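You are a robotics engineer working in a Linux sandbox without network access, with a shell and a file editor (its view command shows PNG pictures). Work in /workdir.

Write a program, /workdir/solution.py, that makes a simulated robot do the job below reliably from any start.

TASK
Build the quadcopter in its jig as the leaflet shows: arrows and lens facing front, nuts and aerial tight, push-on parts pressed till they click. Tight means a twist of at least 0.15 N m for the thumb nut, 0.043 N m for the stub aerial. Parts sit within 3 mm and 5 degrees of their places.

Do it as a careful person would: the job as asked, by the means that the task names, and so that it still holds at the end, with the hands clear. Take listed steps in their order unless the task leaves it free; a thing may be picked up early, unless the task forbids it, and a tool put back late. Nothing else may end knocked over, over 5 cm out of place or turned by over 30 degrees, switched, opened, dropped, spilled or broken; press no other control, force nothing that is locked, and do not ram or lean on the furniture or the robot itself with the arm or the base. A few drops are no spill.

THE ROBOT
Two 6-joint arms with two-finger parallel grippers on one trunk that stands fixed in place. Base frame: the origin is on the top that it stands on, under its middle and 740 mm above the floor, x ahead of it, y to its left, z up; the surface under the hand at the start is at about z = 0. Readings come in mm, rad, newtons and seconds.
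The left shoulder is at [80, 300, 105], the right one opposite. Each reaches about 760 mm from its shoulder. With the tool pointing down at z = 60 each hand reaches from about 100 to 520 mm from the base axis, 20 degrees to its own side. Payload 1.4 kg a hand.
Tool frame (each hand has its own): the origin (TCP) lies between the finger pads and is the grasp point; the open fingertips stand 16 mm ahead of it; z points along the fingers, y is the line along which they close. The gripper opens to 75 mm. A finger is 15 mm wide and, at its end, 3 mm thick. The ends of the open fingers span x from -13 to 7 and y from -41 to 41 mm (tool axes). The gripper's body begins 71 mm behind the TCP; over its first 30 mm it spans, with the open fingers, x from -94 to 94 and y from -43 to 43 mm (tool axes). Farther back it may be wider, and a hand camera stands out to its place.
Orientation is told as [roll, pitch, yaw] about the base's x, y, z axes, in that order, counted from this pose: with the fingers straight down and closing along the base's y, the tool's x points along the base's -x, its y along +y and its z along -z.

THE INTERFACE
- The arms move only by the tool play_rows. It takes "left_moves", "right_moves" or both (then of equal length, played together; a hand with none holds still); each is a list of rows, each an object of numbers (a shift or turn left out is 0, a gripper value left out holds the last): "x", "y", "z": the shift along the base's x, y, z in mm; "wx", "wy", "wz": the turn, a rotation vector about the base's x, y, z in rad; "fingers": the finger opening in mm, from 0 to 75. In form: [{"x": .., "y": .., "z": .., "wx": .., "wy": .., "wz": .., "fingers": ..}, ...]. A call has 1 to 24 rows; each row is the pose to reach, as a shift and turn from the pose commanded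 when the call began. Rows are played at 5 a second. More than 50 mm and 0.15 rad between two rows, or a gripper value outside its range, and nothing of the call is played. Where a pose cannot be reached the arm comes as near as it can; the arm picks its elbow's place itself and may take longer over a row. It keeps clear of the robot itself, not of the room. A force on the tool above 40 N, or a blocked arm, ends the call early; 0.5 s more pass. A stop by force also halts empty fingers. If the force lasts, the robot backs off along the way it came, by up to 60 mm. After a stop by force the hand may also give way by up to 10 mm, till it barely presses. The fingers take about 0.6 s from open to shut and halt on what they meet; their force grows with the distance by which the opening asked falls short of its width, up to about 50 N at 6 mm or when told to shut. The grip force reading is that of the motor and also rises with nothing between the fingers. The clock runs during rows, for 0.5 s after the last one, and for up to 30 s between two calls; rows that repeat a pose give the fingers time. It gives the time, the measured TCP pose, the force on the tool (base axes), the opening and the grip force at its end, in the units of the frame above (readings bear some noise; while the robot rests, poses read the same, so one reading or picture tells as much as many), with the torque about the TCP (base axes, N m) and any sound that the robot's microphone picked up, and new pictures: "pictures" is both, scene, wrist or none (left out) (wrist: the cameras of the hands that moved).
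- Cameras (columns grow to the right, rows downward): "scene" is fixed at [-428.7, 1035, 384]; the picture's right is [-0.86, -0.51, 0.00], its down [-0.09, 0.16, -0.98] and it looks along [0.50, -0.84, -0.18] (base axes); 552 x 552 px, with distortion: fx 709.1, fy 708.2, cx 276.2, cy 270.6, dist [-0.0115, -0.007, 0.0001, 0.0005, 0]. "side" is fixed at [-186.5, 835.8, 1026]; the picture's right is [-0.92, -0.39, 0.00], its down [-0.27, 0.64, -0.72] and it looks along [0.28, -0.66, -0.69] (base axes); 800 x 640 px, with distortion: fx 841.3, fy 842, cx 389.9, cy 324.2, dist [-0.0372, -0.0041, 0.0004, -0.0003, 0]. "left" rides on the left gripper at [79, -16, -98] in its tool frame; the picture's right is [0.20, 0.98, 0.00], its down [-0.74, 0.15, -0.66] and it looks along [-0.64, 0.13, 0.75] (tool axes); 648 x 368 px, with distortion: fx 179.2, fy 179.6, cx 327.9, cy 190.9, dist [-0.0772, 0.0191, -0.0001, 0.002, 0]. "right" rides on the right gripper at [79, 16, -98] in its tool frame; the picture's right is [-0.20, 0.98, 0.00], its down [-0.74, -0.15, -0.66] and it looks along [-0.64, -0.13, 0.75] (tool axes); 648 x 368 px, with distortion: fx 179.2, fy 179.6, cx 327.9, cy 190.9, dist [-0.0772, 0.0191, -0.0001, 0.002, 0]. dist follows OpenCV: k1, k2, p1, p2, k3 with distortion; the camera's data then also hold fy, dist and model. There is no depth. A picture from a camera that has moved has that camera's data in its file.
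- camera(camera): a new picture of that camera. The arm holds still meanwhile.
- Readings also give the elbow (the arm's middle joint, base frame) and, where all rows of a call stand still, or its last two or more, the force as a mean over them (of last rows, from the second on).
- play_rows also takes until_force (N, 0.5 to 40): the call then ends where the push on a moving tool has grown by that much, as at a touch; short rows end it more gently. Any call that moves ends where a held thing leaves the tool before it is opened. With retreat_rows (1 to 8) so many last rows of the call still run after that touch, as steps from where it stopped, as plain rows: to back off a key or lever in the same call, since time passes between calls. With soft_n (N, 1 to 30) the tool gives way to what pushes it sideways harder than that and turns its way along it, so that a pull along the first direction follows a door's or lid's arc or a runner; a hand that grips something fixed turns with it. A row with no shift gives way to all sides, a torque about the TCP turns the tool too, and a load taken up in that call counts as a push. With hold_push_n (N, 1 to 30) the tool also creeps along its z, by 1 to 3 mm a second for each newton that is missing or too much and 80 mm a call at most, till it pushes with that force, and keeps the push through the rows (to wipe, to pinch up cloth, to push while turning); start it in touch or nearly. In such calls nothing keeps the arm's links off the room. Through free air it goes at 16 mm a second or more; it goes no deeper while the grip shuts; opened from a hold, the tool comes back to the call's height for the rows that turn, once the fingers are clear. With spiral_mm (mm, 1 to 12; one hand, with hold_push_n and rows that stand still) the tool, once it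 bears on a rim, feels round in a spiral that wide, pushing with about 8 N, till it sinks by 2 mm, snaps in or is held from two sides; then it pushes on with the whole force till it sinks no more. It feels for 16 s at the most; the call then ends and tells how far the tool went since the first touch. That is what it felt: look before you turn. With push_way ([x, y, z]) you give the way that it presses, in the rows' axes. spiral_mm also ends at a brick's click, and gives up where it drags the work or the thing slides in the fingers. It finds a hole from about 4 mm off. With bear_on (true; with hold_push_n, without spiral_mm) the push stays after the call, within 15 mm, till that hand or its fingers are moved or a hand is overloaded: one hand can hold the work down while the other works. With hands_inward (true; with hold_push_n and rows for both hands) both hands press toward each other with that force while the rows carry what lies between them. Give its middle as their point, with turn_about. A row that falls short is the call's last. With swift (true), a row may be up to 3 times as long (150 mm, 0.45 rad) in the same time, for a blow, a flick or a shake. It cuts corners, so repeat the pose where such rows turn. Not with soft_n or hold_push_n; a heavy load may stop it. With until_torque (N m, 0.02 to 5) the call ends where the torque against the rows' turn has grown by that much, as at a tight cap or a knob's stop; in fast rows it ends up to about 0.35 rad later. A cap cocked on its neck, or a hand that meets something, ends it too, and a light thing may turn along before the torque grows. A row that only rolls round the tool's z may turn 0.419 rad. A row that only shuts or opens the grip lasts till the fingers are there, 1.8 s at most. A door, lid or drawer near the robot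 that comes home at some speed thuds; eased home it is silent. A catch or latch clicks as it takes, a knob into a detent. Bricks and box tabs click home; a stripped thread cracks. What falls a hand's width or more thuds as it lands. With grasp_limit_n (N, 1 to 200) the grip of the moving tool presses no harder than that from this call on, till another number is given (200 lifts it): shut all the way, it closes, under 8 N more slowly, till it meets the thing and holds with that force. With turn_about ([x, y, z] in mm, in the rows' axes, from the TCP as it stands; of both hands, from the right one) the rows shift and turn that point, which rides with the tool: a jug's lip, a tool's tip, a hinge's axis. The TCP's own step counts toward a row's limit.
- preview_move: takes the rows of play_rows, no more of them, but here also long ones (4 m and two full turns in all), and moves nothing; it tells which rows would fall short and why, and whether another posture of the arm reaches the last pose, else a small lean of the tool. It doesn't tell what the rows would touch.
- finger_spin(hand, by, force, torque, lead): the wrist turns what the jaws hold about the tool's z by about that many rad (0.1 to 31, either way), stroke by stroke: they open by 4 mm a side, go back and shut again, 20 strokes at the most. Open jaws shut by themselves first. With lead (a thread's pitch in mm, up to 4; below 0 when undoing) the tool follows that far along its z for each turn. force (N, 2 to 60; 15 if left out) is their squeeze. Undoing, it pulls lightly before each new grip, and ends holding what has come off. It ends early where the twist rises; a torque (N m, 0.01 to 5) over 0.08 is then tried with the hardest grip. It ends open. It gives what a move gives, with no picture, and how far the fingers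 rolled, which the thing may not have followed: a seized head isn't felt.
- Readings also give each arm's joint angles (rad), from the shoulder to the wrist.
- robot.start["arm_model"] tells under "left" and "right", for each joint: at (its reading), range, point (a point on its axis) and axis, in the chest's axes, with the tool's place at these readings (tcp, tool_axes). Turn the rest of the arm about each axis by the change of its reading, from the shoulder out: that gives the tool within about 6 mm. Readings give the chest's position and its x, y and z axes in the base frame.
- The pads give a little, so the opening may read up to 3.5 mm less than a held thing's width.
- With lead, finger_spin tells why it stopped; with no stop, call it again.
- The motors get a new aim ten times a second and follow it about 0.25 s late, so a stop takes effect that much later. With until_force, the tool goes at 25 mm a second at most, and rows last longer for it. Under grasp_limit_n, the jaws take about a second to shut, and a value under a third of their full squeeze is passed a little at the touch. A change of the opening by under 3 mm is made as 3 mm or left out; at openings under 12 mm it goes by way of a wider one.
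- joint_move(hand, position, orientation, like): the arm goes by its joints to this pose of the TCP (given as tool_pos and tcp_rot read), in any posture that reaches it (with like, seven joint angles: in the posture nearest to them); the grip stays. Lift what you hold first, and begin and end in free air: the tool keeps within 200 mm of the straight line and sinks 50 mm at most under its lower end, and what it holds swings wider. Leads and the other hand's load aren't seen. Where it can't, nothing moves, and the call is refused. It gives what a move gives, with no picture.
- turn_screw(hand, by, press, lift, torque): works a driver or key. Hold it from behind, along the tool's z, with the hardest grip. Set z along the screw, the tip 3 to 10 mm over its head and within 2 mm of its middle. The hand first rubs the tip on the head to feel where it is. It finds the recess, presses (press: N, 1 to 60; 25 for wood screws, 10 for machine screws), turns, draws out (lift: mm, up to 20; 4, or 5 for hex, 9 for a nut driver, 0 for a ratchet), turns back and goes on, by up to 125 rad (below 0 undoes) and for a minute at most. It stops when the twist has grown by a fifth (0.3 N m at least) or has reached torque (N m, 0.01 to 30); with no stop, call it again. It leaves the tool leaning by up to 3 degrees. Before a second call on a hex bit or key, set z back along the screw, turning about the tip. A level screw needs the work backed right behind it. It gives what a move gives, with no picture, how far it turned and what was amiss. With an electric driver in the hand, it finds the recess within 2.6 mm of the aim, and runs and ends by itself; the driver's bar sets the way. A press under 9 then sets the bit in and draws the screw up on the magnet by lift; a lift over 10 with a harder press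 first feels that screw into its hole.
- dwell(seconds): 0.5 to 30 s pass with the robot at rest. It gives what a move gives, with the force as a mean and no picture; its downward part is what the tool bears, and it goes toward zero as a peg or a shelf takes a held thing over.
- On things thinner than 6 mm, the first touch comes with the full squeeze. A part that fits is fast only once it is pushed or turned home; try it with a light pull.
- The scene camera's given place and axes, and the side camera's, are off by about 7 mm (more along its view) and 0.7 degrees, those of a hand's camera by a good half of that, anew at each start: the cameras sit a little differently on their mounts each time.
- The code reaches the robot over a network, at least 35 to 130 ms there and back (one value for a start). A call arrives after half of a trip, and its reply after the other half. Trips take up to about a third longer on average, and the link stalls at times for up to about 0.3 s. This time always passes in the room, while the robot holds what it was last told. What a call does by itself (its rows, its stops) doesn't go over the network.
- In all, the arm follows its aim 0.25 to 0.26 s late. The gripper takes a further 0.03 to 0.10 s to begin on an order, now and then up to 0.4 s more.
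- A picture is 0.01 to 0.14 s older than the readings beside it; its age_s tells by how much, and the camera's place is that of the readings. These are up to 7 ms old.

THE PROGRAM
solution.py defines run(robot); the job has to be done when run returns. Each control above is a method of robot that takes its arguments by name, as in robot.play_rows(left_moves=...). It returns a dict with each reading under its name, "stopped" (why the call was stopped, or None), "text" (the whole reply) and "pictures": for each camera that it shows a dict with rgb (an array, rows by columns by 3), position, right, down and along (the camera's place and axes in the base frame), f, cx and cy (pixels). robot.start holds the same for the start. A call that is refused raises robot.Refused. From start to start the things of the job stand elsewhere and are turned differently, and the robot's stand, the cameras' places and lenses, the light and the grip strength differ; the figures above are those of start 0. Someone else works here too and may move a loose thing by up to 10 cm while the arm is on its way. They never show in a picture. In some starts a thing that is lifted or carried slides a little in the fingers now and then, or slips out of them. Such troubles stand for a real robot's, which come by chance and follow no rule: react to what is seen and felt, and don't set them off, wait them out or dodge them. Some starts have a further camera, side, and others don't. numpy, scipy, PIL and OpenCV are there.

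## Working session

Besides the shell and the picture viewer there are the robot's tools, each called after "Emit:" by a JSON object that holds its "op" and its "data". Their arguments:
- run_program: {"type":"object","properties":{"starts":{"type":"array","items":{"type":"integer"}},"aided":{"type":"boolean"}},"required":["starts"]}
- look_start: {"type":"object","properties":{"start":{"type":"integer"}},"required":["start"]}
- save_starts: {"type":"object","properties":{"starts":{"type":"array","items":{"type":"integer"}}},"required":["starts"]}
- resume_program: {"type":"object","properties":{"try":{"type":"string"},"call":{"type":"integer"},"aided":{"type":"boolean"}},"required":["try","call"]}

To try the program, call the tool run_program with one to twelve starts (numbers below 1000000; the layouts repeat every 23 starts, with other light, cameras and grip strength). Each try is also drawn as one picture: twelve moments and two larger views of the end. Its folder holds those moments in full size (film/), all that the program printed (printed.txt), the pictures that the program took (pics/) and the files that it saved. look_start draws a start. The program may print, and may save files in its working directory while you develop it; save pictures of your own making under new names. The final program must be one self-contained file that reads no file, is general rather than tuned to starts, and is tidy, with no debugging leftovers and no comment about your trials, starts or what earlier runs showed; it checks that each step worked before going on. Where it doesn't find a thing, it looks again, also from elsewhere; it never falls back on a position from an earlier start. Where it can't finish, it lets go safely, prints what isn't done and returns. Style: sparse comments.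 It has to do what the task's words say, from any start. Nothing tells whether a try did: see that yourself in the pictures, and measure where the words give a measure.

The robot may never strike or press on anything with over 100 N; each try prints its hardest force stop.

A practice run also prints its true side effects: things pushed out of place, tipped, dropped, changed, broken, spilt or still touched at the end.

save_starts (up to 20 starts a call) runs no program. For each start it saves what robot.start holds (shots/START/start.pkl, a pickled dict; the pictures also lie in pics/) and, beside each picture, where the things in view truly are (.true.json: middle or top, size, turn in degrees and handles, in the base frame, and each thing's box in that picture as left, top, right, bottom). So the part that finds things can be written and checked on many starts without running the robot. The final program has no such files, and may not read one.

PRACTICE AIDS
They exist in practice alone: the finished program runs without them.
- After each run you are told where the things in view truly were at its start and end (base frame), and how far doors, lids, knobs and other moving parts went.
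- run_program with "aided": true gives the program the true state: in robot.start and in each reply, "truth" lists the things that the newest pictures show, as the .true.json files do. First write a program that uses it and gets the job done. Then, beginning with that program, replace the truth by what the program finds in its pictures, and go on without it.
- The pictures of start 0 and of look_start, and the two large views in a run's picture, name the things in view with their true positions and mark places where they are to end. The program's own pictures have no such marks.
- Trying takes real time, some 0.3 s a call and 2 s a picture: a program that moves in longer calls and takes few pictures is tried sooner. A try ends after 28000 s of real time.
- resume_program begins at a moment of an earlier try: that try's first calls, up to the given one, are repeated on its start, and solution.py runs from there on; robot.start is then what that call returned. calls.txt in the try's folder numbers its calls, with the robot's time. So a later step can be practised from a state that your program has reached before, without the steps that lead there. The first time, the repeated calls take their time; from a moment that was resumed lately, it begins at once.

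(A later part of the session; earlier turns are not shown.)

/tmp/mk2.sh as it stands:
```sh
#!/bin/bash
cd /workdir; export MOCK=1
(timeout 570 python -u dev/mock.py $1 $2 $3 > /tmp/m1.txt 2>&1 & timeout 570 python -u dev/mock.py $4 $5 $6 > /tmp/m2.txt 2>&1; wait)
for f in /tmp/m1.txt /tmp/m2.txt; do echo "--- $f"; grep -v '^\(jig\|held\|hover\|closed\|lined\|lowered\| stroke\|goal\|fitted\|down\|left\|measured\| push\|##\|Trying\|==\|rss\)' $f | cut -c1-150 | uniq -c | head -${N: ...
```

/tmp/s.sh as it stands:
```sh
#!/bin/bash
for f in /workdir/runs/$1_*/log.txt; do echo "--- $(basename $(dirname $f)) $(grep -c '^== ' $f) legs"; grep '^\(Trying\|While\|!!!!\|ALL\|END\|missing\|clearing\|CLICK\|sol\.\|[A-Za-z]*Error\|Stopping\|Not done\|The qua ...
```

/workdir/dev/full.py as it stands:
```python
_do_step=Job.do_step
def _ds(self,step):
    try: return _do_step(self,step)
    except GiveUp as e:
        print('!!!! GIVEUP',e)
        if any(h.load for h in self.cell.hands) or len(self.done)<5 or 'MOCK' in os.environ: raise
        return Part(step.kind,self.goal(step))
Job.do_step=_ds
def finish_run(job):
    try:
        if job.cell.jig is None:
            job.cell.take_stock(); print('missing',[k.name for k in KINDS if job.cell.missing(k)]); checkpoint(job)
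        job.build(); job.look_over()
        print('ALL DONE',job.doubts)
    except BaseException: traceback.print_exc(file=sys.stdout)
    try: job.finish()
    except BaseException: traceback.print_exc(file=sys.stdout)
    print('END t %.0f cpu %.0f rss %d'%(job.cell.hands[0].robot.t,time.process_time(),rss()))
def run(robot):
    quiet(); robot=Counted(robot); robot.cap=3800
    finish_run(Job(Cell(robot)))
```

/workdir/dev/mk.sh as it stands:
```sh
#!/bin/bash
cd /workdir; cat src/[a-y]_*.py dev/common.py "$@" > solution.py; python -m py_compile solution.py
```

Emit:
{"op": "resume_program", "data": {"try": "036_start73", "call": 229, "aided": true}}

```text
start 73: the program ran to its end; ended at 688 s after 119 calls; force stops 0; side effects: none; picture: runs/043_start73/film.png
truly, at the start (base frame, mm): motor arm middle [202.0, 23.0, 14.0], turned -120.0 degrees; motor arm middle [317.0, 288.0, 14.0], turned 35.0 degrees; motor arm middle [371.0, 174.0, 14.0], turned -3.0 degrees; motor arm middle [542.0, 320.0, 14.0], turned -42.0 degrees; power board middle [217.0, -205.0, 10.0], turned 127.0 degrees; small battery middle [244.0, 178.0, 13.0], turned -141.0 degrees; thumb nut middle [191.0, 323.0, 10.0], turned -77.0 degrees; thumb nut middle [136.0, 398.0, 10.0], turned -36.0 degrees; thumb nut middle [403.0, 357.0, 10.0], turned -100.0 degrees; thumb nut middle [318.0, 414.0, 10.0], turned -91.0 degrees; flight controller middle [249.0, -68.0, 5.0], turned -158.0 degrees; dome cover middle [380.0, -388.0, 20.0], turned -167.0 degrees; nose camera middle [507.0, 459.0, 12.0], turned -81.0 degrees; stub aerial middle [371.0, 454.0, 21.0], turned -110.0 degrees; positioning puck middle [392.0, -145.0, 12.0], turned -171.0 degrees; teal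 propeller middle [280.0, -431.0, 9.0], turned -26.0 degrees
truly, at the end (base frame, mm): motor arm middle [437.0, -33.0, 44.0], turned -46.0 degrees; motor arm middle [438.0, 72.0, 44.0], turned 45.0 degrees; motor arm middle [332.0, -32.0, 44.0], turned -136.0 degrees; motor arm middle [333.0, 73.0, 44.0], turned 134.0 degrees; power board middle [385.0, 19.0, 44.0], turned -91.0 degrees; small battery middle [244.0, 178.0, 13.0], turned -141.0 degrees; thumb nut middle [191.0, 323.0, 10.0], turned -77.0 degrees; thumb nut middle [136.0, 398.0, 10.0], turned -36.0 degrees; thumb nut middle [403.0, 357.0, 10.0], turned -100.0 degrees; thumb nut middle [419.0, 54.0, 47.0], turned -165.0 degrees; flight controller middle [249.0, -68.0, 5.0], turned -158.0 degrees; dome cover middle [380.0, -388.0, 20.0], turned -167.0 degrees; nose camera middle [507.0, 459.0, 12.0], turned -81.0 degrees; stub aerial middle [371.0, 454.0, 21.0], turned -110.0 degrees; positioning puck middle [392.0, -145.0, 12.0], turned -171.0 degrees; teal propeller middle [280.0, -431.0, 9.0], turned -26.0 degrees
```

```bash
cd /workdir && sed -n '/^## step/,$p' runs/043_start73/log.txt | grep -v '^\(held\|hover\|closed\)'  | sed 's/TRUE.*//' | cut -c1-150
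```

```text
## step 6 call 303 t 615 cpu 6 rss 213
   T  438   72 +0 |  437  -33 -1 |  332  -32 -1 |  335   75 -4 |  386   19 44 -1 t0  F [1. 0. 0.]  None
measured motor arm sup 0.45 ext 460 [-0.9  0.6 -0.  -0.   0.   1.3]
measured motor arm sup 0.72 ext 937 [0.57 1.85 0.   0.   0.   0.01]
measured motor arm sup 0.68 ext 667 [ 0.5 -0.2  0.  -0.   0.   0.2]
measured motor arm sup 0.70 ext 733 [ 3.1  2.2  0.  -0.   0.  -2.2]
measured power board sup 0.55 ext 2153 [ 0.8 -0.3 -0.  -0.   0.  -0.1]
askew [0.4 1.  1.  5.2] [np.float64(-0.3), np.float64(0.3), np.float64(-1.0), np.float64(-5.2)]
jig #13 sup 0.65 ext 1222 [ 0.2 -0.8  0.9 -0.   0.2 -0. ] [ 0.1  0.1  0.  -0.  -0.  -0.6]
   T  437   73 +1 |  438  -32 +0 |  333  -33 +0 |  334   73 -3 |  385   20 45 +1 t0  F [0. 0. 1.] fingers None
   T  437   73 +1 |  438  -32 +0 |  333  -33 +0 |  334   73 -3 |  386   19 45 +1 t0  F [ 0. -0.  0.] fingers None
jig #14 sup 0.71 ext 191 [ 0.7 -0.5 -0.4 -0.  -0.   0. ] [-0.3 -1.7  0.   0.  -0.  -0.2]
   T  437   73 +1 |  438  -32 +0 |  333  -33 +0 |  333   73 -2 |  386   19 45 +1 t0  F [ 0. -0.  0.]  None
   T  437   73 +1 |  438  -32 +0 |  333  -33 +0 |  332   72 +0 |  386   19 45 +1 t0  F [0. 0. 0.] fingers None
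 straightened [-0.1  0.2  0.3 -0.1  0.2 -0.1] gap 22.2 F [ 0.   1.2 -0.1]
jig #15 sup 0.67 ext 1227 [ 0.  -1.   0.8 -0.1  0.2 -0.1] [ 0.  -0.   0.  -0.  -0.   0.7]
   T  437   73 +1 |  438  -32 +0 |  333  -33 +0 |  332   72 +0 |  385   20 45 +0 t0  F [-0.  0.  0.] fingers None
   T  438   72 +1 |  438  -32 +0 |  333  -33 +0 |  332   72 +0 |  386   19 45 +0 t0  F [ 0.  0. -1.]  stopped in row 10 (l
 stroke turned 0.78 gap 23.7 F [ 0.   0.  -1.1] [0.05, -0.06, -0.02] stopped in row 10 (left hand): the torque grew by the amount asked; th 
   T  438   72 +0 |  437  -33 -1 |  332  -32 -1 |  333   73 -1 |  386   19 44 -1 t0  F [-1. -0.  2.]  None
 stroke on gap 23.7 F [-1.2 -0.5  1.8] [0.03, -0.05, 0.23]  
   T  438   72 +0 |  437  -32 +0 |  332  -32 -1 |  333   73 +0 |  385   20 45 +0 t0  F [-0. -1.  0.] fingers None
   T  437   73 +1 |  438  -32 +0 |  333  -33 +0 |  332   72 +1 |  386   19 45 +1 t0  F [ 1. -1.  0.]  stopped in row 4 (le
 stroke turned 1.23 gap 22.2 F [ 1.4 -1.3  0.2] [-0.04, -0.12, -0.08] stopped in row 4 (left hand): the torque grew by the amount asked; the 
   T  438   72 +0 |  437  -33 -1 |  332  -32 -1 |  333   73 -1 |  385   19 44 -1 t0  F [-0. -2.  1.]  None
 stroke on gap 22.2 F [-0.2 -1.8  0.7] [0.09, 0.14, 0.35]  
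measured motor arm sup 0.49 ext 391 [-0.2 -0.3 -0.   0.   0.   0.4]
measured motor arm sup 0.69 ext 615 [ 0.2 -0.5 -0.   0.   0.   0.1]
measured motor arm sup 0.80 ext 468 [ 0.7 -0.6  0.   0.   0.   0.4]
measured motor arm sup 0.68 ext 1000 [ 0.5 -0.6  0.   0.   0.   0.1]
measured power board sup 0.60 ext 2125 [-0.  -0.3 -0.   0.   0.   0.1]
askew [0.6 0.4 0.3 0.8] [np.float64(-0.4), np.float64(0.1), np.float64(-0.1), np.float64(0.0)]
t 688.3
```

```bash
cd /workdir && N=40 /tmp/mk2.sh 8 1 0.08 11 2 0.15
```

```text
--- /tmp/m1.txt
      1 missing []
      1 clearing teal propeller [ 489. -119.    7.] None 6.473691754262143
      1 askew [0.1 0.1 0.1 0.1] [np.float64(-0.1), np.float64(0.1), np.float64(0.1), np.float64(-0.1)]
      1 MOCK slip flight controller
      1    FAULT ('the flight controller has slipped out',) play:90 < _logged:77 < sweep:102 < travel:140 < entries:102
      1  lean [ 0.   0.4  1.8 -0.  -0.2  0. ] gap 54.9 F [0 0 0]
      1  lean [ 0.2  1.4 -0.3  0.   0.2 -0.1] gap 54.9 F [0 0 0]
      1  lean [-0.2  0.2  1.9 -0.  -0.2 -0. ] gap 54.9 F [0 0 0]
      1  lean [ 0.1 -0.1 -1.5  0.1  0.   0. ] gap 20.8 F [0 0 0]
      1  lean [ 0.4 -0.4  1.4 -0.3 -0.2  0. ] gap 20.8 F [0 0 0]
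      1  lean [ 1.1  0.2  0.3 -0.   0.2 -0. ] gap 20.8 F [0.  0.  0.2]
      1 ALL DONE []
      1 END t 1950 cpu 180 rss 288
      1 unseated [] unclicked []
--- /tmp/m2.txt
      1 missing []
      1 askew [0.1 0.1 0.1 0. ] [np.float64(0.1), np.float64(0.1), np.float64(0.1), np.float64(0.0)]
      1 MOCK slip battery
      1    FAULT ('the battery has slipped out',) play:90 < _logged:77 < sweep:102 < travel:140 < entries:102
      1  lean [-0.8 -0.6 -2.6 -0.1  0.2 -0.2] gap 27.5 F [0 0 0]
      1  lean [-0.2  0.8  3.9  0.1 -0.5 -0. ] gap 27.5 F [0 0 0]
      1  lean [ 0.  -0.1 -0.   0.1 -0.   0. ] gap 27.5 F [0 0 0]
      1  lean [-0.2  1.1 -1.5  0.2 -0.   0.1] gap 20.8 F [0 0 0]
      1  lean [-0.8  0.2  1.9 -0.3 -0.  -0. ] gap 20.8 F [0 0 0]
      1  lean [0.67 1.49 0.   0.   0.   0.  ] gap 20.8 F [0 0 0]
      1 ALL DONE []
      1 END t 2584 cpu 196 rss 285
      1 unseated [] unclicked []
```

```bash
cd /workdir && rm -rf /tmp/src044 && cp -r src /tmp/src044 && dev/mk.sh dev/full.py; df -h /workdir | tail -1
```

```text
/dev/vda        252G  6.5G   75G   8% /
```

Emit:
{"op": "run_program", "data": {"starts": [81,82,83,84,85,86,87,88,89,90,91,101], "aided": true}}

```text
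start 81: the program ran to its end; ended at 2121 s after 1092 calls; force stops 0; side effects: none; picture: runs/044_start81/film.png
truly, at the start (base frame, mm): motor arm middle [223.0, 209.0, 14.0], turned -90.0 degrees; motor arm middle [325.0, 213.0, 14.0], turned 153.0 degrees; motor arm middle [183.0, 367.0, 14.0], turned 58.0 degrees; motor arm middle [471.0, 177.0, 14.0], turned 99.0 degrees; power board middle [193.0, 14.0, 10.0], turned -93.0 degrees; small battery middle [480.0, 300.0, 13.0], turned 66.0 degrees; thumb nut middle [163.0, 248.0, 10.0], turned -80.0 degrees; thumb nut middle [411.0, 358.0, 10.0], turned 66.0 degrees; thumb nut middle [265.0, 374.0, 10.0], turned -68.0 degrees; thumb nut middle [347.0, 454.0, 10.0], turned -154.0 degrees; flight controller middle [496.0, -300.0, 5.0], turned -95.0 degrees; dome cover middle [176.0, -325.0, 20.0], turned 74.0 degrees; nose camera middle [631.0, 300.0, 12.0], turned -26.0 degrees; stub aerial middle [485.0, 454.0, 21.0], turned -102.0 degrees; positioning puck middle [299.0, -185.0, 12.0], turned -102.0 degrees; teal propeller middle [246.0, -125.0, 9.0], turned 19.0 degrees
truly, at the end (base frame, mm): motor arm middle [437.0, -33.0, 44.0], turned -45.0 degrees; motor arm middle [437.0, 73.0, 44.0], turned 47.0 degrees; motor arm middle [333.0, 73.0, 44.0], turned 135.0 degrees; motor arm middle [332.0, -33.0, 44.0], turned -135.0 degrees; power board middle [385.0, 20.0, 44.0], turned -91.0 degrees; small battery middle [454.0, 20.0, 43.0], turned 90.0 degrees; thumb nut middle [351.0, -14.0, 47.0], turned 65.0 degrees; thumb nut middle [419.0, -14.0, 47.0], turned -24.0 degrees; thumb nut middle [419.0, 54.0, 47.0], turned -137.0 degrees; thumb nut middle [351.0, 54.0, 47.0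], turned 160.0 degrees; flight controller middle [385.0, 20.0, 54.0], turned -90.0 degrees; dome cover middle [385.0, 20.0, 58.0], turned 17.0 degrees; nose camera middle [318.0, 20.0, 42.0], turned -90.0 degrees; stub aerial middle [384.0, -40.0, 57.0], turned -162.0 degrees; positioning puck middle [385.0, 80.0, 47.0], turned 127.0 degrees; teal propeller middle [306.0, 100.0, 60.0], turned 135.0 degrees

start 82: the program ran to its end; ended at 2278 s after 1218 calls; force stops 0; side effects: none; picture: runs/044_start82/film.png
truly, at the start (base frame, mm): motor arm middle [603.0, 293.0, 14.0], turned 54.0 degrees; motor arm middle [276.0, 121.0, 14.0], turned 49.0 degrees; motor arm middle [394.0, 123.0, 14.0], turned 81.0 degrees; motor arm middle [461.0, 88.0, 14.0], turned -76.0 degrees; power board middle [140.0, -168.0, 10.0], turned 121.0 degrees; small battery middle [462.0, 212.0, 13.0], turned 169.0 degrees; thumb nut middle [224.0, 265.0, 10.0], turned 133.0 degrees; thumb nut middle [274.0, 365.0, 10.0], turned -92.0 degrees; thumb nut middle [243.0, 213.0, 10.0], turned -58.0 degrees; thumb nut middle [362.0, 363.0, 10.0], turned -84.0 degrees; flight controller middle [220.0, -525.0, 5.0], turned 122.0 degrees; dome cover middle [284.0, -246.0, 20.0], turned 101.0 degrees; nose camera middle [502.0, 290.0, 12.0], turned 174.0 degrees; stub aerial middle [365.0, 267.0, 21.0], turned -105.0 degrees; positioning puck middle [271.0, -334.0, 12.0], turned 118.0 degrees; teal propeller middle [442.0, -236.0, 9.0], turned 146.0 degrees
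truly, at the end (base frame, mm): motor arm middle [334.0, -134.0, 44.0], turned -132.0 degrees; motor arm middle [437.0, -27.0, 44.0], turned 47.0 degrees; motor arm middle [439.0, -131.0, 44.0], turned -42.0 degrees; motor arm middle [333.0, -27.0, 44.0], turned 134.0 degrees; power board middle [384.0, -80.0, 44.0], turned -90.0 degrees; small battery middle [453.0, -81.0, 43.0], turned -90.0 degrees; thumb nut middle [351.0, -46.0, 47.0], turned 9.0 degrees; thumb nut middle [419.0, -114.0, 47.0], turned 128.0 degrees; thumb nut middle [351.0, -114.0, 47.0], turned 162.0 degrees; thumb nut middle [419.0, -46.0, 47.0], turned -165.0 degrees; flight controller middle [384.0, -80.0, 54.0], turned -90.0 degrees; dome cover middle [384.0, -80.0, 58.0], turned -143.0 degrees; nose camera middle [319.0, -80.0, 42.0], turned -90.0 degrees; stub aerial middle [385.0, -140.0, 57.0], turned 150.0 degrees; positioning puck middle [386.0, -20.0, 47.0], turned 103.0 degrees; teal propeller middle [467.0, -157.0, 60.0], turned 138.0 degrees

start 83: the program ran to its end; ended at 2113 s after 1102 calls; force stops 0; side effects: none; picture: runs/044_start83/film.png
truly, at the start (base frame, mm): motor arm middle [266.0, 214.0, 14.0], turned -142.0 degrees; motor arm middle [365.0, 202.0, 14.0], turned 78.0 degrees; motor arm middle [117.0, 163.0, 14.0], turned -76.0 degrees; motor arm middle [617.0, 355.0, 14.0], turned -131.0 degrees; power board middle [567.0, -397.0, 10.0], turned -36.0 degrees; small battery middle [395.0, 351.0, 13.0], turned 36.0 degrees; thumb nut middle [311.0, 308.0, 10.0], turned -113.0 degrees; thumb nut middle [274.0, 447.0, 10.0], turned -84.0 degrees; thumb nut middle [253.0, 386.0, 10.0], turned -92.0 degrees; thumb nut middle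 [208.0, 383.0, 10.0], turned -72.0 degrees; flight controller middle [314.0, -267.0, 5.0], turned 147.0 degrees; dome cover middle [244.0, -400.0, 20.0], turned -29.0 degrees; nose camera middle [416.0, 157.0, 12.0], turned -8.0 degrees; stub aerial middle [518.0, 362.0, 21.0], turned -69.0 degrees; positioning puck middle [328.0, -173.0, 12.0], turned -174.0 degrees; teal propeller middle [411.0, -244.0, 9.0], turned 164.0 degrees
truly, at the end (base frame, mm): motor arm middle [437.0, 73.0, 44.0], turned 47.0 degrees; motor arm middle [437.0, -33.0, 44.0], turned -45.0 degrees; motor arm middle [333.0, -33.0, 44.0], turned -134.0 degrees; motor arm middle [332.0, 73.0, 44.0], turned 135.0 degrees; power board middle [385.0, 20.0, 44.0], turned -91.0 degrees; small battery middle [453.0, 20.0, 43.0], turned 90.0 degrees; thumb nut middle [419.0, 54.0, 47.0], turned -178.0 degrees; thumb nut middle [419.0, -14.0, 47.0], turned 85.0 degrees; thumb nut middle [351.0, -14.0, 47.0], turned 140.0 degrees; thumb nut middle [351.0, 54.0, 47.0], turned -113.0 degrees; flight controller middle [385.0, 20.0, 54.0], turned -90.0 degrees; dome cover middle [385.0, 20.0, 58.0], turned 72.0 degrees; nose camera middle [318.0, 20.0, 42.0], turned -91.0 degrees; stub aerial middle [384.0, -40.0, 57.0], turned -129.0 degrees; positioning puck middle [385.0, 80.0, 47.0], turned 130.0 degrees; teal propeller middle [305.0, 100.0, 60.0], turned 135.0 degrees

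start 84: the program ran to its end; ended at 2039 s after 991 calls; force stops 0; side effects: none; picture: runs/044_start84/film.png
truly, at the start (base frame, mm): motor arm middle [139.0, 176.0, 14.0], turned -82.0 degrees; motor arm middle [447.0, 211.0, 14.0], turned -93.0 degrees; motor arm middle [118.0, 418.0, 14.0], turned -29.0 degrees; motor arm middle [568.0, 310.0, 14.0], turned 137.0 degrees; power board middle [485.0, -305.0, 10.0], turned 174.0 degrees; small battery middle [482.0, 383.0, 13.0], turned -76.0 degrees; thumb nut middle [295.0, 275.0, 10.0], turned -42.0 degrees; thumb nut middle [283.0, 424.0, 10.0], turned -6.0 degrees; thumb nut middle [369.0, 223.0, 10.0], turned 144.0 degrees; thumb nut middle [200.0, 383.0, 10.0], turned -77.0 degrees; flight controller middle [257.0, -173.0, 5.0], turned 133.0 degrees; dome cover middle [127.0, -156.0, 20.0], turned 106.0 degrees; nose camera middle [559.0, 446.0, 12.0], turned -20.0 degrees; stub aerial middle [380.0, 444.0, 21.0], turned -60.0 degrees; positioning puck middle [407.0, -101.0, 12.0], turned -167.0 degrees; teal propeller middle [181.0, 19.0, 9.0], turned -118.0 degrees
truly, at the end (base frame, mm): motor arm middle [332.0, -33.0, 44.0], turned -135.0 degrees; motor arm middle [437.0, 73.0, 44.0], turned 46.0 degrees; motor arm middle [437.0, -33.0, 44.0], turned -45.0 degrees; motor arm middle [333.0, 72.0, 44.0], turned 135.0 degrees; power board middle [385.0, 19.0, 44.0], turned -91.0 degrees; small battery middle [453.0, 20.0, 43.0], turned -90.0 degrees; thumb nut middle [419.0, 54.0, 47.0], turned -103.0 degrees; thumb nut middle [419.0, -14.0, 47.0], turned -169.0 degrees; thumb nut middle [351.0, -14.0, 47.0], turned 57.0 degrees; thumb nut middle [351.0, 54.0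, 47.0], turned 117.0 degrees; flight controller middle [385.0, 19.0, 54.0], turned -91.0 degrees; dome cover middle [385.0, 19.0, 58.0], turned -178.0 degrees; nose camera middle [318.0, 20.0, 42.0], turned -90.0 degrees; stub aerial middle [384.0, -40.0, 57.0], turned -135.0 degrees; positioning puck middle [385.0, 80.0, 47.0], turned 99.0 degrees; teal propeller middle [305.0, 100.0, 60.0], turned -44.0 degrees

start 85: the program ran to its end; ended at 2179 s after 1173 calls; force stops 0; side effects: none; picture: runs/044_start85/film.png
truly, at the start (base frame, mm): motor arm middle [184.0, 88.0, 14.0], turned 151.0 degrees; motor arm middle [380.0, 316.0, 14.0], turned -174.0 degrees; motor arm middle [212.0, 322.0, 14.0], turned 110.0 degrees; motor arm middle [445.0, 236.0, 14.0], turned 128.0 degrees; power board middle [215.0, -20.0, 10.0], turned 72.0 degrees; small battery middle [454.0, 486.0, 13.0], turned -174.0 degrees; thumb nut middle [271.0, 321.0, 10.0], turned -101.0 degrees; thumb nut middle [180.0, 427.0, 10.0], turned -90.0 degrees; thumb nut middle [385.0, 411.0, 10.0], turned -84.0 degrees; thumb nut middle [284.0, 511.0, 10.0], turned -83.0 degrees; flight controller middle [472.0, -248.0, 5.0], turned -124.0 degrees; dome cover middle [224.0, -339.0, 20.0], turned -81.0 degrees; nose camera middle [177.0, 478.0, 12.0], turned -139.0 degrees; stub aerial middle [493.0, 390.0, 7.0], turned 157.0 degrees; positioning puck middle [345.0, -222.0, 12.0], turned 100.0 degrees; teal propeller middle [472.0, -389.0, 9.0], turned -27.0 degrees
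truly, at the end (base frame, mm): motor arm middle [436.0, 123.0, 44.0], turned 47.0 degrees; motor arm middle [333.0, 17.0, 44.0], turned -134.0 degrees; motor arm middle [438.0, 17.0, 44.0], turned -44.0 degrees; motor arm middle [332.0, 122.0, 44.0], turned 136.0 degrees; power board middle [384.0, 69.0, 44.0], turned -90.0 degrees; small battery middle [454.0, 69.0, 43.0], turned -90.0 degrees; thumb nut middle [419.0, 104.0, 47.0], turned -92.0 degrees; thumb nut middle [351.0, 36.0, 47.0], turned -68.0 degrees; thumb nut middle [419.0, 36.0, 47.0], turned 171.0 degrees; thumb nut middle [351.0, 104.0, 47.0], turned 179.0 degrees; flight controller middle [384.0, 69.0, 54.0], turned -90.0 degrees; dome cover middle [384.0, 69.0, 58.0], turned 82.0 degrees; nose camera middle [318.0, 70.0, 42.0], turned -90.0 degrees; stub aerial middle [385.0, 10.0, 57.0], turned 76.0 degrees; positioning puck middle [385.0, 130.0, 47.0], turned -25.0 degrees; teal propeller middle [305.0, 149.0, 60.0], turned -43.0 degrees

start 86: the program ran to its end; ended at 2303 s after 1194 calls; force stops 0; side effects: none; picture: runs/044_start86/film.png
truly, at the start (base frame, mm): motor arm middle [124.0, -42.0, 14.0], turned -61.0 degrees; motor arm middle [404.0, 135.0, 14.0], turned 127.0 degrees; motor arm middle [218.0, -133.0, 14.0], turned 62.0 degrees; motor arm middle [231.0, 30.0, 14.0], turned 27.0 degrees; power board middle [305.0, -260.0, 10.0], turned -168.0 degrees; small battery middle [117.0, 148.0, 13.0], turned -129.0 degrees; thumb nut middle [372.0, 217.0, 10.0], turned -118.0 degrees; thumb nut middle [188.0, 232.0, 10.0], turned -106.0 degrees; thumb nut middle [273.0, 272.0, 10.0], turned 47.0 degrees; thumb nut middle [248.0, 326.0, 10.0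], turned -106.0 degrees; flight controller middle [573.0, -379.0, 5.0], turned 161.0 degrees; dome cover middle [271.0, -499.0, 20.0], turned -167.0 degrees; nose camera middle [272.0, 125.0, 12.0], turned -31.0 degrees; stub aerial middle [459.0, 282.0, 21.0], turned -58.0 degrees; positioning puck middle [451.0, -417.0, 12.0], turned 42.0 degrees; teal propeller middle [319.0, -398.0, 9.0], turned 51.0 degrees
truly, at the end (base frame, mm): motor arm middle [333.0, -27.0, 44.0], turned 134.0 degrees; motor arm middle [334.0, -134.0, 44.0], turned -132.0 degrees; motor arm middle [437.0, -28.0, 44.0], turned 45.0 degrees; motor arm middle [439.0, -131.0, 44.0], turned -42.0 degrees; power board middle [384.0, -80.0, 44.0], turned -90.0 degrees; small battery middle [453.0, -81.0, 43.0], turned 90.0 degrees; thumb nut middle [419.0, -46.0, 47.0], turned 156.0 degrees; thumb nut middle [419.0, -114.0, 47.0], turned -30.0 degrees; thumb nut middle [351.0, -114.0, 47.0], turned -64.0 degrees; thumb nut middle [351.0, -46.0, 47.0], turned 169.0 degrees; flight controller middle [384.0, -80.0, 54.0], turned -91.0 degrees; dome cover middle [384.0, -80.0, 58.0], turned -123.0 degrees; nose camera middle [318.0, -80.0, 42.0], turned -89.0 degrees; stub aerial middle [385.0, -140.0, 57.0], turned -164.0 degrees; positioning puck middle [385.0, -20.0, 47.0], turned 110.0 degrees; teal propeller middle [467.0, -157.0, 60.0], turned -41.0 degrees

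start 87: the program ran to its end; ended at 2260 s after 1211 calls; force stops 0; side effects: none; picture: runs/044_start87/film.png
truly, at the start (base frame, mm): motor arm middle [416.0, 99.0, 14.0], turned -90.0 degrees; motor arm middle [193.0, 158.0, 14.0], turned -149.0 degrees; motor arm middle [185.0, -60.0, 14.0], turned 125.0 degrees; motor arm middle [354.0, 166.0, 14.0], turned 87.0 degrees; power board middle [652.0, -407.0, 10.0], turned -121.0 degrees; small battery middle [436.0, 230.0, 13.0], turned 121.0 degrees; thumb nut middle [279.0, 164.0, 10.0], turned -126.0 degrees; thumb nut middle [214.0, 227.0, 10.0], turned -62.0 degrees; thumb nut middle [441.0, 305.0, 10.0], turned -109.0 degrees; thumb nut middle [292.0, 308.0, 10.0], turned -113.0 degrees; flight controller middle [283.0, -425.0, 5.0], turned 176.0 degrees; dome cover middle [155.0, -398.0, 20.0], turned 43.0 degrees; nose camera middle [527.0, 324.0, 12.0], turned 79.0 degrees; stub aerial middle [297.0, 253.0, 7.0], turned -30.0 degrees; positioning puck middle [367.0, -201.0, 11.0], turned -64.0 degrees; teal propeller middle [364.0, -461.0, 9.0], turned 75.0 degrees
truly, at the end (base frame, mm): motor arm middle [332.0, -28.0, 44.0], turned 136.0 degrees; motor arm middle [332.0, -133.0, 44.0], turned -134.0 degrees; motor arm middle [438.0, -27.0, 44.0], turned 46.0 degrees; motor arm middle [437.0, -133.0, 44.0], turned -45.0 degrees; power board middle [384.0, -80.0, 44.0], turned -91.0 degrees; small battery middle [454.0, -81.0, 43.0], turned 90.0 degrees; thumb nut middle [419.0, -46.0, 47.0], turned -113.0 degrees; thumb nut middle [419.0, -114.0, 47.0], turned -147.0 degrees; thumb nut middle [351.0, -114.0, 47.0], turned 134.0 degrees; thumb nut middle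 [351.0, -46.0, 47.0], turned 148.0 degrees; flight controller middle [384.0, -80.0, 54.0], turned -91.0 degrees; dome cover middle [384.0, -80.0, 58.0], turned -150.0 degrees; nose camera middle [319.0, -80.0, 42.0], turned -90.0 degrees; stub aerial middle [385.0, -140.0, 57.0], turned 43.0 degrees; positioning puck middle [386.0, -20.0, 47.0], turned 45.0 degrees; teal propeller middle [465.0, -160.0, 60.0], turned -44.0 degrees

start 88: the program ran to its end; ended at 2181 s after 1180 calls; force stops 1, the hardest at 40 N; side effects: none; picture: runs/044_start88/film.png
truly, at the start (base frame, mm): motor arm middle [270.0, 179.0, 14.0], turned -165.0 degrees; motor arm middle [401.0, 233.0, 14.0], turned 4.0 degrees; motor arm middle [165.0, 276.0, 14.0], turned -123.0 degrees; motor arm middle [123.0, 427.0, 14.0], turned 66.0 degrees; power board middle [140.0, 130.0, 10.0], turned -101.0 degrees; small battery middle [363.0, 333.0, 13.0], turned -165.0 degrees; thumb nut middle [217.0, 358.0, 10.0], turned -111.0 degrees; thumb nut middle [209.0, 420.0, 10.0], turned 31.0 degrees; thumb nut middle [256.0, 307.0, 10.0], turned -176.0 degrees; thumb nut middle [295.0, 385.0, 10.0], turned -101.0 degrees; flight controller middle [495.0, -459.0, 5.0], turned 15.0 degrees; dome cover middle [185.0, -162.0, 20.0], turned 126.0 degrees; nose camera middle [298.0, 449.0, 12.0], turned 25.0 degrees; stub aerial middle [449.0, 421.0, 21.0], turned -111.0 degrees; positioning puck middle [384.0, -308.0, 12.0], turned -81.0 degrees; teal propeller middle [196.0, -366.0, 9.0], turned 10.0 degrees
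truly, at the end (base frame, mm): motor arm middle [387.0, 73.0, 44.0], turned 47.0 degrees; motor arm middle [388.0, -32.0, 44.0], turned -44.0 degrees; motor arm middle [283.0, -33.0, 44.0], turned -134.0 degrees; motor arm middle [282.0, 73.0, 44.0], turned 136.0 degrees; power board middle [334.0, 20.0, 44.0], turned -91.0 degrees; small battery middle [404.0, 20.0, 43.0], turned 90.0 degrees; thumb nut middle [301.0, 54.0, 47.0], turned -172.0 degrees; thumb nut middle [301.0, -14.0, 47.0], turned -170.0 degrees; thumb nut middle [369.0, -14.0, 47.0], turned 79.0 degrees; thumb nut middle [369.0, 54.0, 47.0], turned -34.0 degrees; flight controller middle [334.0, 20.0, 54.0], turned -91.0 degrees; dome cover middle [334.0, 20.0, 58.0], turned -54.0 degrees; nose camera middle [269.0, 21.0, 42.0], turned -91.0 degrees; stub aerial middle [334.0, -40.0, 57.0], turned -171.0 degrees; positioning puck middle [336.0, 80.0, 47.0], turned -33.0 degrees; teal propeller middle [415.0, -59.0, 60.0], turned 136.0 degrees

start 89: the program ran to its end; ended at 2416 s after 1284 calls; force stops 0; side effects: none; picture: runs/044_start89/film.png
truly, at the start (base frame, mm): motor arm middle [236.0, -70.0, 14.0], turned -79.0 degrees; motor arm middle [471.0, 178.0, 14.0], turned 4.0 degrees; motor arm middle [141.0, 218.0, 14.0], turned -111.0 degrees; motor arm middle [356.0, 86.0, 14.0], turned 170.0 degrees; power board middle [100.0, -61.0, 10.0], turned -90.0 degrees; small battery middle [638.0, 203.0, 13.0], turned 12.0 degrees; thumb nut middle [321.0, 162.0, 10.0], turned -82.0 degrees; thumb nut middle [278.0, 311.0, 10.0], turned -3.0 degrees; thumb nut middle [250.0, 144.0, 10.0], turned -76.0 degrees; thumb nut middle [316.0, 238.0, 10.0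], turned 149.0 degrees; flight controller middle [313.0, -216.0, 5.0], turned -74.0 degrees; dome cover middle [245.0, -461.0, 20.0], turned -68.0 degrees; nose camera middle [253.0, 95.0, 12.0], turned -154.0 degrees; stub aerial middle [377.0, 302.0, 21.0], turned -60.0 degrees; positioning puck middle [393.0, -456.0, 12.0], turned -105.0 degrees; teal propeller middle [398.0, -258.0, 9.0], turned 93.0 degrees
truly, at the end (base frame, mm): motor arm middle [436.0, -27.0, 44.0], turned 46.0 degrees; motor arm middle [332.0, -28.0, 44.0], turned 136.0 degrees; motor arm middle [332.0, -134.0, 44.0], turned -134.0 degrees; motor arm middle [438.0, -132.0, 44.0], turned -44.0 degrees; power board middle [384.0, -80.0, 44.0], turned -90.0 degrees; small battery middle [454.0, -79.0, 43.0], turned -90.0 degrees; thumb nut middle [419.0, -46.0, 47.0], turned -140.0 degrees; thumb nut middle [351.0, -46.0, 47.0], turned -107.0 degrees; thumb nut middle [418.0, -114.0, 47.0], turned -144.0 degrees; thumb nut middle [350.0, -114.0, 47.0], turned 73.0 degrees; flight controller middle [384.0, -80.0, 54.0], turned -91.0 degrees; dome cover middle [384.0, -80.0, 58.0], turned -24.0 degrees; nose camera middle [318.0, -80.0, 42.0], turned -91.0 degrees; stub aerial middle [384.0, -140.0, 57.0], turned 14.0 degrees; positioning puck middle [385.0, -20.0, 47.0], turned 134.0 degrees; teal propeller middle [304.0, -1.0, 60.0], turned 137.0 degrees

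start 90: the program ran to its end; ended at 1997 s after 968 calls; force stops 0; side effects: none; picture: runs/044_start90/film.png
truly, at the start (base frame, mm): motor arm middle [165.0, 10.0, 14.0], turned 86.0 degrees; motor arm middle [254.0, 304.0, 14.0], turned -169.0 degrees; motor arm middle [406.0, 305.0, 14.0], turned -99.0 degrees; motor arm middle [556.0, 380.0, 14.0], turned -24.0 degrees; power board middle [235.0, -196.0, 10.0], turned -56.0 degrees; small battery middle [322.0, 169.0, 13.0], turned -72.0 degrees; thumb nut middle [275.0, 247.0, 10.0], turned -92.0 degrees; thumb nut middle [211.0, 424.0, 10.0], turned -98.0 degrees; thumb nut middle [196.0, 359.0, 10.0], turned -80.0 degrees; thumb nut middle [245.0, 362.0, 10.0], turned -63.0 degrees; flight controller middle [246.0, -36.0, 5.0], turned -157.0 degrees; dome cover middle [318.0, -402.0, 20.0], turned -122.0 degrees; nose camera middle [347.0, 267.0, 12.0], turned -71.0 degrees; stub aerial middle [356.0, 425.0, 21.0], turned -104.0 degrees; positioning puck middle [348.0, -300.0, 12.0], turned -95.0 degrees; teal propeller middle [421.0, -220.0, 9.0], turned 159.0 degrees
truly, at the end (base frame, mm): motor arm middle [332.0, -32.0, 44.0], turned -135.0 degrees; motor arm middle [438.0, 72.0, 44.0], turned 44.0 degrees; motor arm middle [437.0, -33.0, 44.0], turned -46.0 degrees; motor arm middle [332.0, 72.0, 44.0], turned 135.0 degrees; power board middle [384.0, 20.0, 44.0], turned -91.0 degrees; small battery middle [454.0, 19.0, 43.0], turned 89.0 degrees; thumb nut middle [419.0, 54.0, 47.0], turned -124.0 degrees; thumb nut middle [351.0, -14.0, 47.0], turned 82.0 degrees; thumb nut middle [351.0, 54.0, 47.0], turned -124.0 degrees; thumb nut middle [419.0, -14.0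, 47.0], turned 124.0 degrees; flight controller middle [384.0, 20.0, 54.0], turned -91.0 degrees; dome cover middle [384.0, 20.0, 58.0], turned -110.0 degrees; nose camera middle [318.0, 21.0, 42.0], turned -90.0 degrees; stub aerial middle [384.0, -40.0, 57.0], turned -179.0 degrees; positioning puck middle [385.0, 80.0, 47.0], turned -26.0 degrees; teal propeller middle [464.0, -60.0, 60.0], turned -45.0 degrees

start 91: the program ran to its end; ended at 2285 s after 1231 calls; force stops 0; side effects: none; picture: runs/044_start91/film.png
truly, at the start (base frame, mm): motor arm middle [270.0, 77.0, 14.0], turned 69.0 degrees; motor arm middle [491.0, 218.0, 14.0], turned 139.0 degrees; motor arm middle [95.0, 59.0, 14.0], turned -2.0 degrees; motor arm middle [190.0, 205.0, 14.0], turned 75.0 degrees; power board middle [148.0, -60.0, 10.0], turned -48.0 degrees; small battery middle [371.0, 140.0, 13.0], turned 7.0 degrees; thumb nut middle [260.0, 269.0, 10.0], turned -72.0 degrees; thumb nut middle [285.0, 349.0, 10.0], turned -8.0 degrees; thumb nut middle [284.0, 201.0, 10.0], turned -83.0 degrees; thumb nut middle [337.0, 242.0, 10.0], turned -128.0 degrees; flight controller middle [170.0, -431.0, 5.0], turned -90.0 degrees; dome cover middle [268.0, -278.0, 20.0], turned -97.0 degrees; nose camera middle [430.0, 336.0, 12.0], turned -172.0 degrees; stub aerial middle [408.0, 235.0, 21.0], turned -106.0 degrees; positioning puck middle [399.0, -251.0, 12.0], turned 126.0 degrees; teal propeller middle [130.0, -474.0, 9.0], turned 7.0 degrees
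truly, at the end (base frame, mm): motor arm middle [437.0, -27.0, 44.0], turned 45.0 degrees; motor arm middle [333.0, -133.0, 44.0], turned -134.0 degrees; motor arm middle [332.0, -28.0, 44.0], turned 135.0 degrees; motor arm middle [437.0, -133.0, 44.0], turned -44.0 degrees; power board middle [384.0, -81.0, 44.0], turned -90.0 degrees; small battery middle [454.0, -80.0, 43.0], turned -90.0 degrees; thumb nut middle [351.0, -114.0, 47.0], turned -150.0 degrees; thumb nut middle [351.0, -46.0, 47.0], turned 154.0 degrees; thumb nut middle [419.0, -114.0, 47.0], turned -43.0 degrees; thumb nut middle [419.0, -46.0, 47.0], turned 158.0 degrees; dome cover middle [384.0, -81.0, 58.0], turned -7.0 degrees; nose camera middle [318.0, -80.0, 42.0], turned -89.0 degrees; stub aerial middle [384.0, -140.0, 57.0], turned 149.0 degrees; positioning puck middle [385.0, -20.0, 47.0], turned -175.0 degrees; teal propeller middle [305.0, -1.0, 60.0], turned -45.0 degrees; orange propeller middle [464.0, 0.0, 60.0], turned -135.0 degrees

start 101: the program ran to its end; ended at 1995 s after 1018 calls; force stops 0; side effects: none; picture: runs/044_start101/film.png
truly, at the start (base frame, mm): motor arm middle [164.0, 255.0, 14.0], turned -78.0 degrees; motor arm middle [239.0, 231.0, 14.0], turned 98.0 degrees; motor arm middle [659.0, 396.0, 14.0], turned -55.0 degrees; motor arm middle [355.0, 265.0, 14.0], turned -55.0 degrees; power board middle [172.0, 59.0, 10.0], turned -17.0 degrees; small battery middle [432.0, 362.0, 13.0], turned 34.0 degrees; thumb nut middle [271.0, 404.0, 10.0], turned 94.0 degrees; thumb nut middle [268.0, 454.0, 10.0], turned -62.0 degrees; thumb nut middle [267.0, 318.0, 10.0], turned -55.0 degrees; thumb nut middle [407.0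, 427.0, 10.0], turned -77.0 degrees; flight controller middle [396.0, -269.0, 5.0], turned 156.0 degrees; dome cover middle [169.0, -321.0, 20.0], turned -62.0 degrees; nose camera middle [71.0, 454.0, 12.0], turned -83.0 degrees; stub aerial middle [357.0, 352.0, 21.0], turned -123.0 degrees; positioning puck middle [454.0, -366.0, 12.0], turned 171.0 degrees; teal propeller middle [232.0, -56.0, 9.0], turned 172.0 degrees
truly, at the end (base frame, mm): motor arm middle [332.0, 18.0, 44.0], turned -136.0 degrees; motor arm middle [438.0, 122.0, 44.0], turned 45.0 degrees; motor arm middle [333.0, 122.0, 44.0], turned 135.0 degrees; motor arm middle [437.0, 16.0, 44.0], turned -46.0 degrees; power board middle [385.0, 70.0, 44.0], turned -91.0 degrees; small battery middle [453.0, 70.0, 43.0], turned 89.0 degrees; thumb nut middle [419.0, 104.0, 47.0], turned 1.0 degrees; thumb nut middle [419.0, 36.0, 47.0], turned -178.0 degrees; thumb nut middle [351.0, 36.0, 47.0], turned -18.0 degrees; thumb nut middle [351.0, 104.0, 47.0], turned -161.0 degrees; flight controller middle [385.0, 70.0, 54.0], turned -92.0 degrees; dome cover middle [385.0, 70.0, 58.0], turned -142.0 degrees; nose camera middle [318.0, 70.0, 42.0], turned -91.0 degrees; stub aerial middle [384.0, 10.0, 57.0], turned 176.0 degrees; positioning puck middle [385.0, 130.0, 47.0], turned -31.0 degrees; teal propeller middle [464.0, -11.0, 60.0], turned 135.0 degrees
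```

```bash
cd /workdir; /tmp/s.sh 044; grep -H '^askew' runs/044_*/log.txt | sed 's/np.float64//g; s/runs.044_//; s/.log.txt//' | cut -c1-50
```

```text
--- 044_start101 28 legs
      1 missing []
      1 Trying again: the motor arm has slid in the fingers.
      2 Trying again: the right arm has no free way.
      1 ALL DONE []
      1 END t 1995 cpu 142 rss 271
--- 044_start81 26 legs
      1 missing []
      1 ALL DONE []
      1 END t 2121 cpu 142 rss 271
--- 044_start82 26 legs
      1 missing []
      3 Trying again: the right hand has met something.
      1 Trying again: the left arm was held up on its way.
      1 ALL DONE []
      1 END t 2278 cpu 138 rss 267
--- 044_start83 29 legs
      1 missing []
      1 Trying again: the motor arm has slid in the fingers.
      2 Trying again: the battery has slid in the fingers.
      1 Trying again: the orange propeller is not where it was.
      1 ALL DONE []
      1 END t 2113 cpu 138 rss 271
--- 044_start84 25 legs
      1 missing []
      1 Trying again: something has been moved.
      1 ALL DONE []
      1 END t 2039 cpu 130 rss 270
--- 044_start85 24 legs
      1 missing []
      1 Trying again: the left hand has met something.
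      1 Trying again: the thumb nut has slid in the fingers.
      1 ALL DONE []
      1 END t 2179 cpu 134 rss 272
--- 044_start86 29 legs
      1 missing []
      1 Trying again: the motor arm has slipped out.
      1 Trying again: something has been moved.
      1 Trying again: the motor arm has slipped out.
      4 Trying again: the right hand has met something.
      1 ALL DONE []
      1 END t 2303 cpu 146 rss 269
--- 044_start87 28 legs
      1 missing []
      1 ALL DONE []
      1 END t 2260 cpu 145 rss 268
--- 044_start88 22 legs
      1 missing []
      1 ALL DONE ['a nose camera has not clicked']
      1 END t 2181 cpu 134 rss 267
--- 044_start89 27 legs
      1 missing []
      1 !!!! GIVEUP no orange propeller is within reach
      1 ALL DONE ['a orange propeller cannot be seen in its place']
      1 END t 2416 cpu 163 rss 279
--- 044_start90 24 legs
      1 missing []
      1 Trying again: the motor arm has slipped out.
      1 Trying again: the battery has slid in the fingers.
      1 ALL DONE []
      1 END t 1996 cpu 130 rss 267
--- 044_start91 26 legs
      1 missing []
      1 ALL DONE []
      1 END t 2285 cpu 144 rss 270
start101:askew [0.1 0.5 2.8 3.9] [(0.1), (-0.5), (
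start101:askew [0.6 0.6 0.5 1. ] [(0.0), (-0.5), (
start81:askew [2.  0.7 2.4 3.3] [(2.0), (0.3), (-2
start81:askew [1.6 0.6 0.8 0.6] [(1.6), (0.4), (0.
start82:askew [4.  4.7 0.2 3.5] [(4.0), (4.6), (0.
start82:askew [4.3 5.  2.4 3. ] [(4.3), (5.0), (2.
start82:askew [4.4 5.1 4.7 2.7] [(4.3), (5.1), (4.
start82:askew [2.5 4.6 4.1 1.5] [(2.5), (4.6), (4.
start83:askew [2.8 1.  2.7 2.4] [(2.8), (-0.5), (-
start83:askew [1.9 0.8 2.  0.5] [(1.9), (0.7), (2.
start84:askew [1.4 1.9 0.8 3.4] [(1.4), (1.8), (-0
start84:askew [1.4 0.6 0.6 0.7] [(1.3), (0.4), (0.
start85:askew [3.  4.6 0.4 0.7] [(3.0), (4.6), (0.
start85:askew [3.1 0.7 1.8 1.7] [(3.1), (0.1), (1.
start85:askew [3.  1.6 1.  0.6] [(3.0), (1.6), (1.
start85:askew [3.4 1.7 3.2 0.8] [(3.4), (1.7), (3.
start86:askew [0.2 4.1 1.  1.5] [(-0.0), (4.1), (-
start86:askew [0.2 4.4 1.4 1.5] [(-0.1), (4.4), (1
start86:askew [0.2 4.6 3.7 1.4] [(-0.1), (4.6), (3
start86:askew [0.2 4.9 4.9 1.3] [(-0.0), (4.8), (4
start87:askew [1.5 4.7 1.3 4. ] [(1.4), (4.6), (1.
start87:askew [1.4 1.8 2.2 0.9] [(1.4), (1.7), (2.
start87:askew [1.3 0.9 1.7 1.6] [(1.3), (0.9), (1.
start88:askew [2.7 4.6 0.6 1.3] [(2.7), (4.6), (-0
start88:askew [2.5 0.6 1.3 2.3] [(2.5), (0.5), (1.
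start88:askew [2.3 1.8 2.1 0.2] [(2.3), (1.7), (2.
start88:askew [2.4 1.9 1.8 1.6] [(2.4), (1.9), (1.
start89:askew [1.4 1.8 1.7 2.8] [(1.4), (1.8), (1.
start89:askew [1.4 1.3 2.3 1. ] [(1.4), (1.2), (2.
start89:askew [1.2 0.5 2.5 2. ] [(1.2), (0.5), (2.
start89:askew [1.1 2.  1.9 1.3] [(1.1), (2.0), (1.
start90:askew [0.8 2.4 0.7 4. ] [(-0.7), (-2.3), (
start90:askew [1.  0.2 1.1 1.5] [(-0.9), (0.0), (1
start91:askew [0.7 4.8 0.2 1.5] [(0.7), (4.8), (0.
start91:askew [0.6 0.9 2.4 1.2] [(0.6), (0.9), (2.
start91:askew [0.7 1.5 2.  1.2] [(0.7), (1.5), (2.
```

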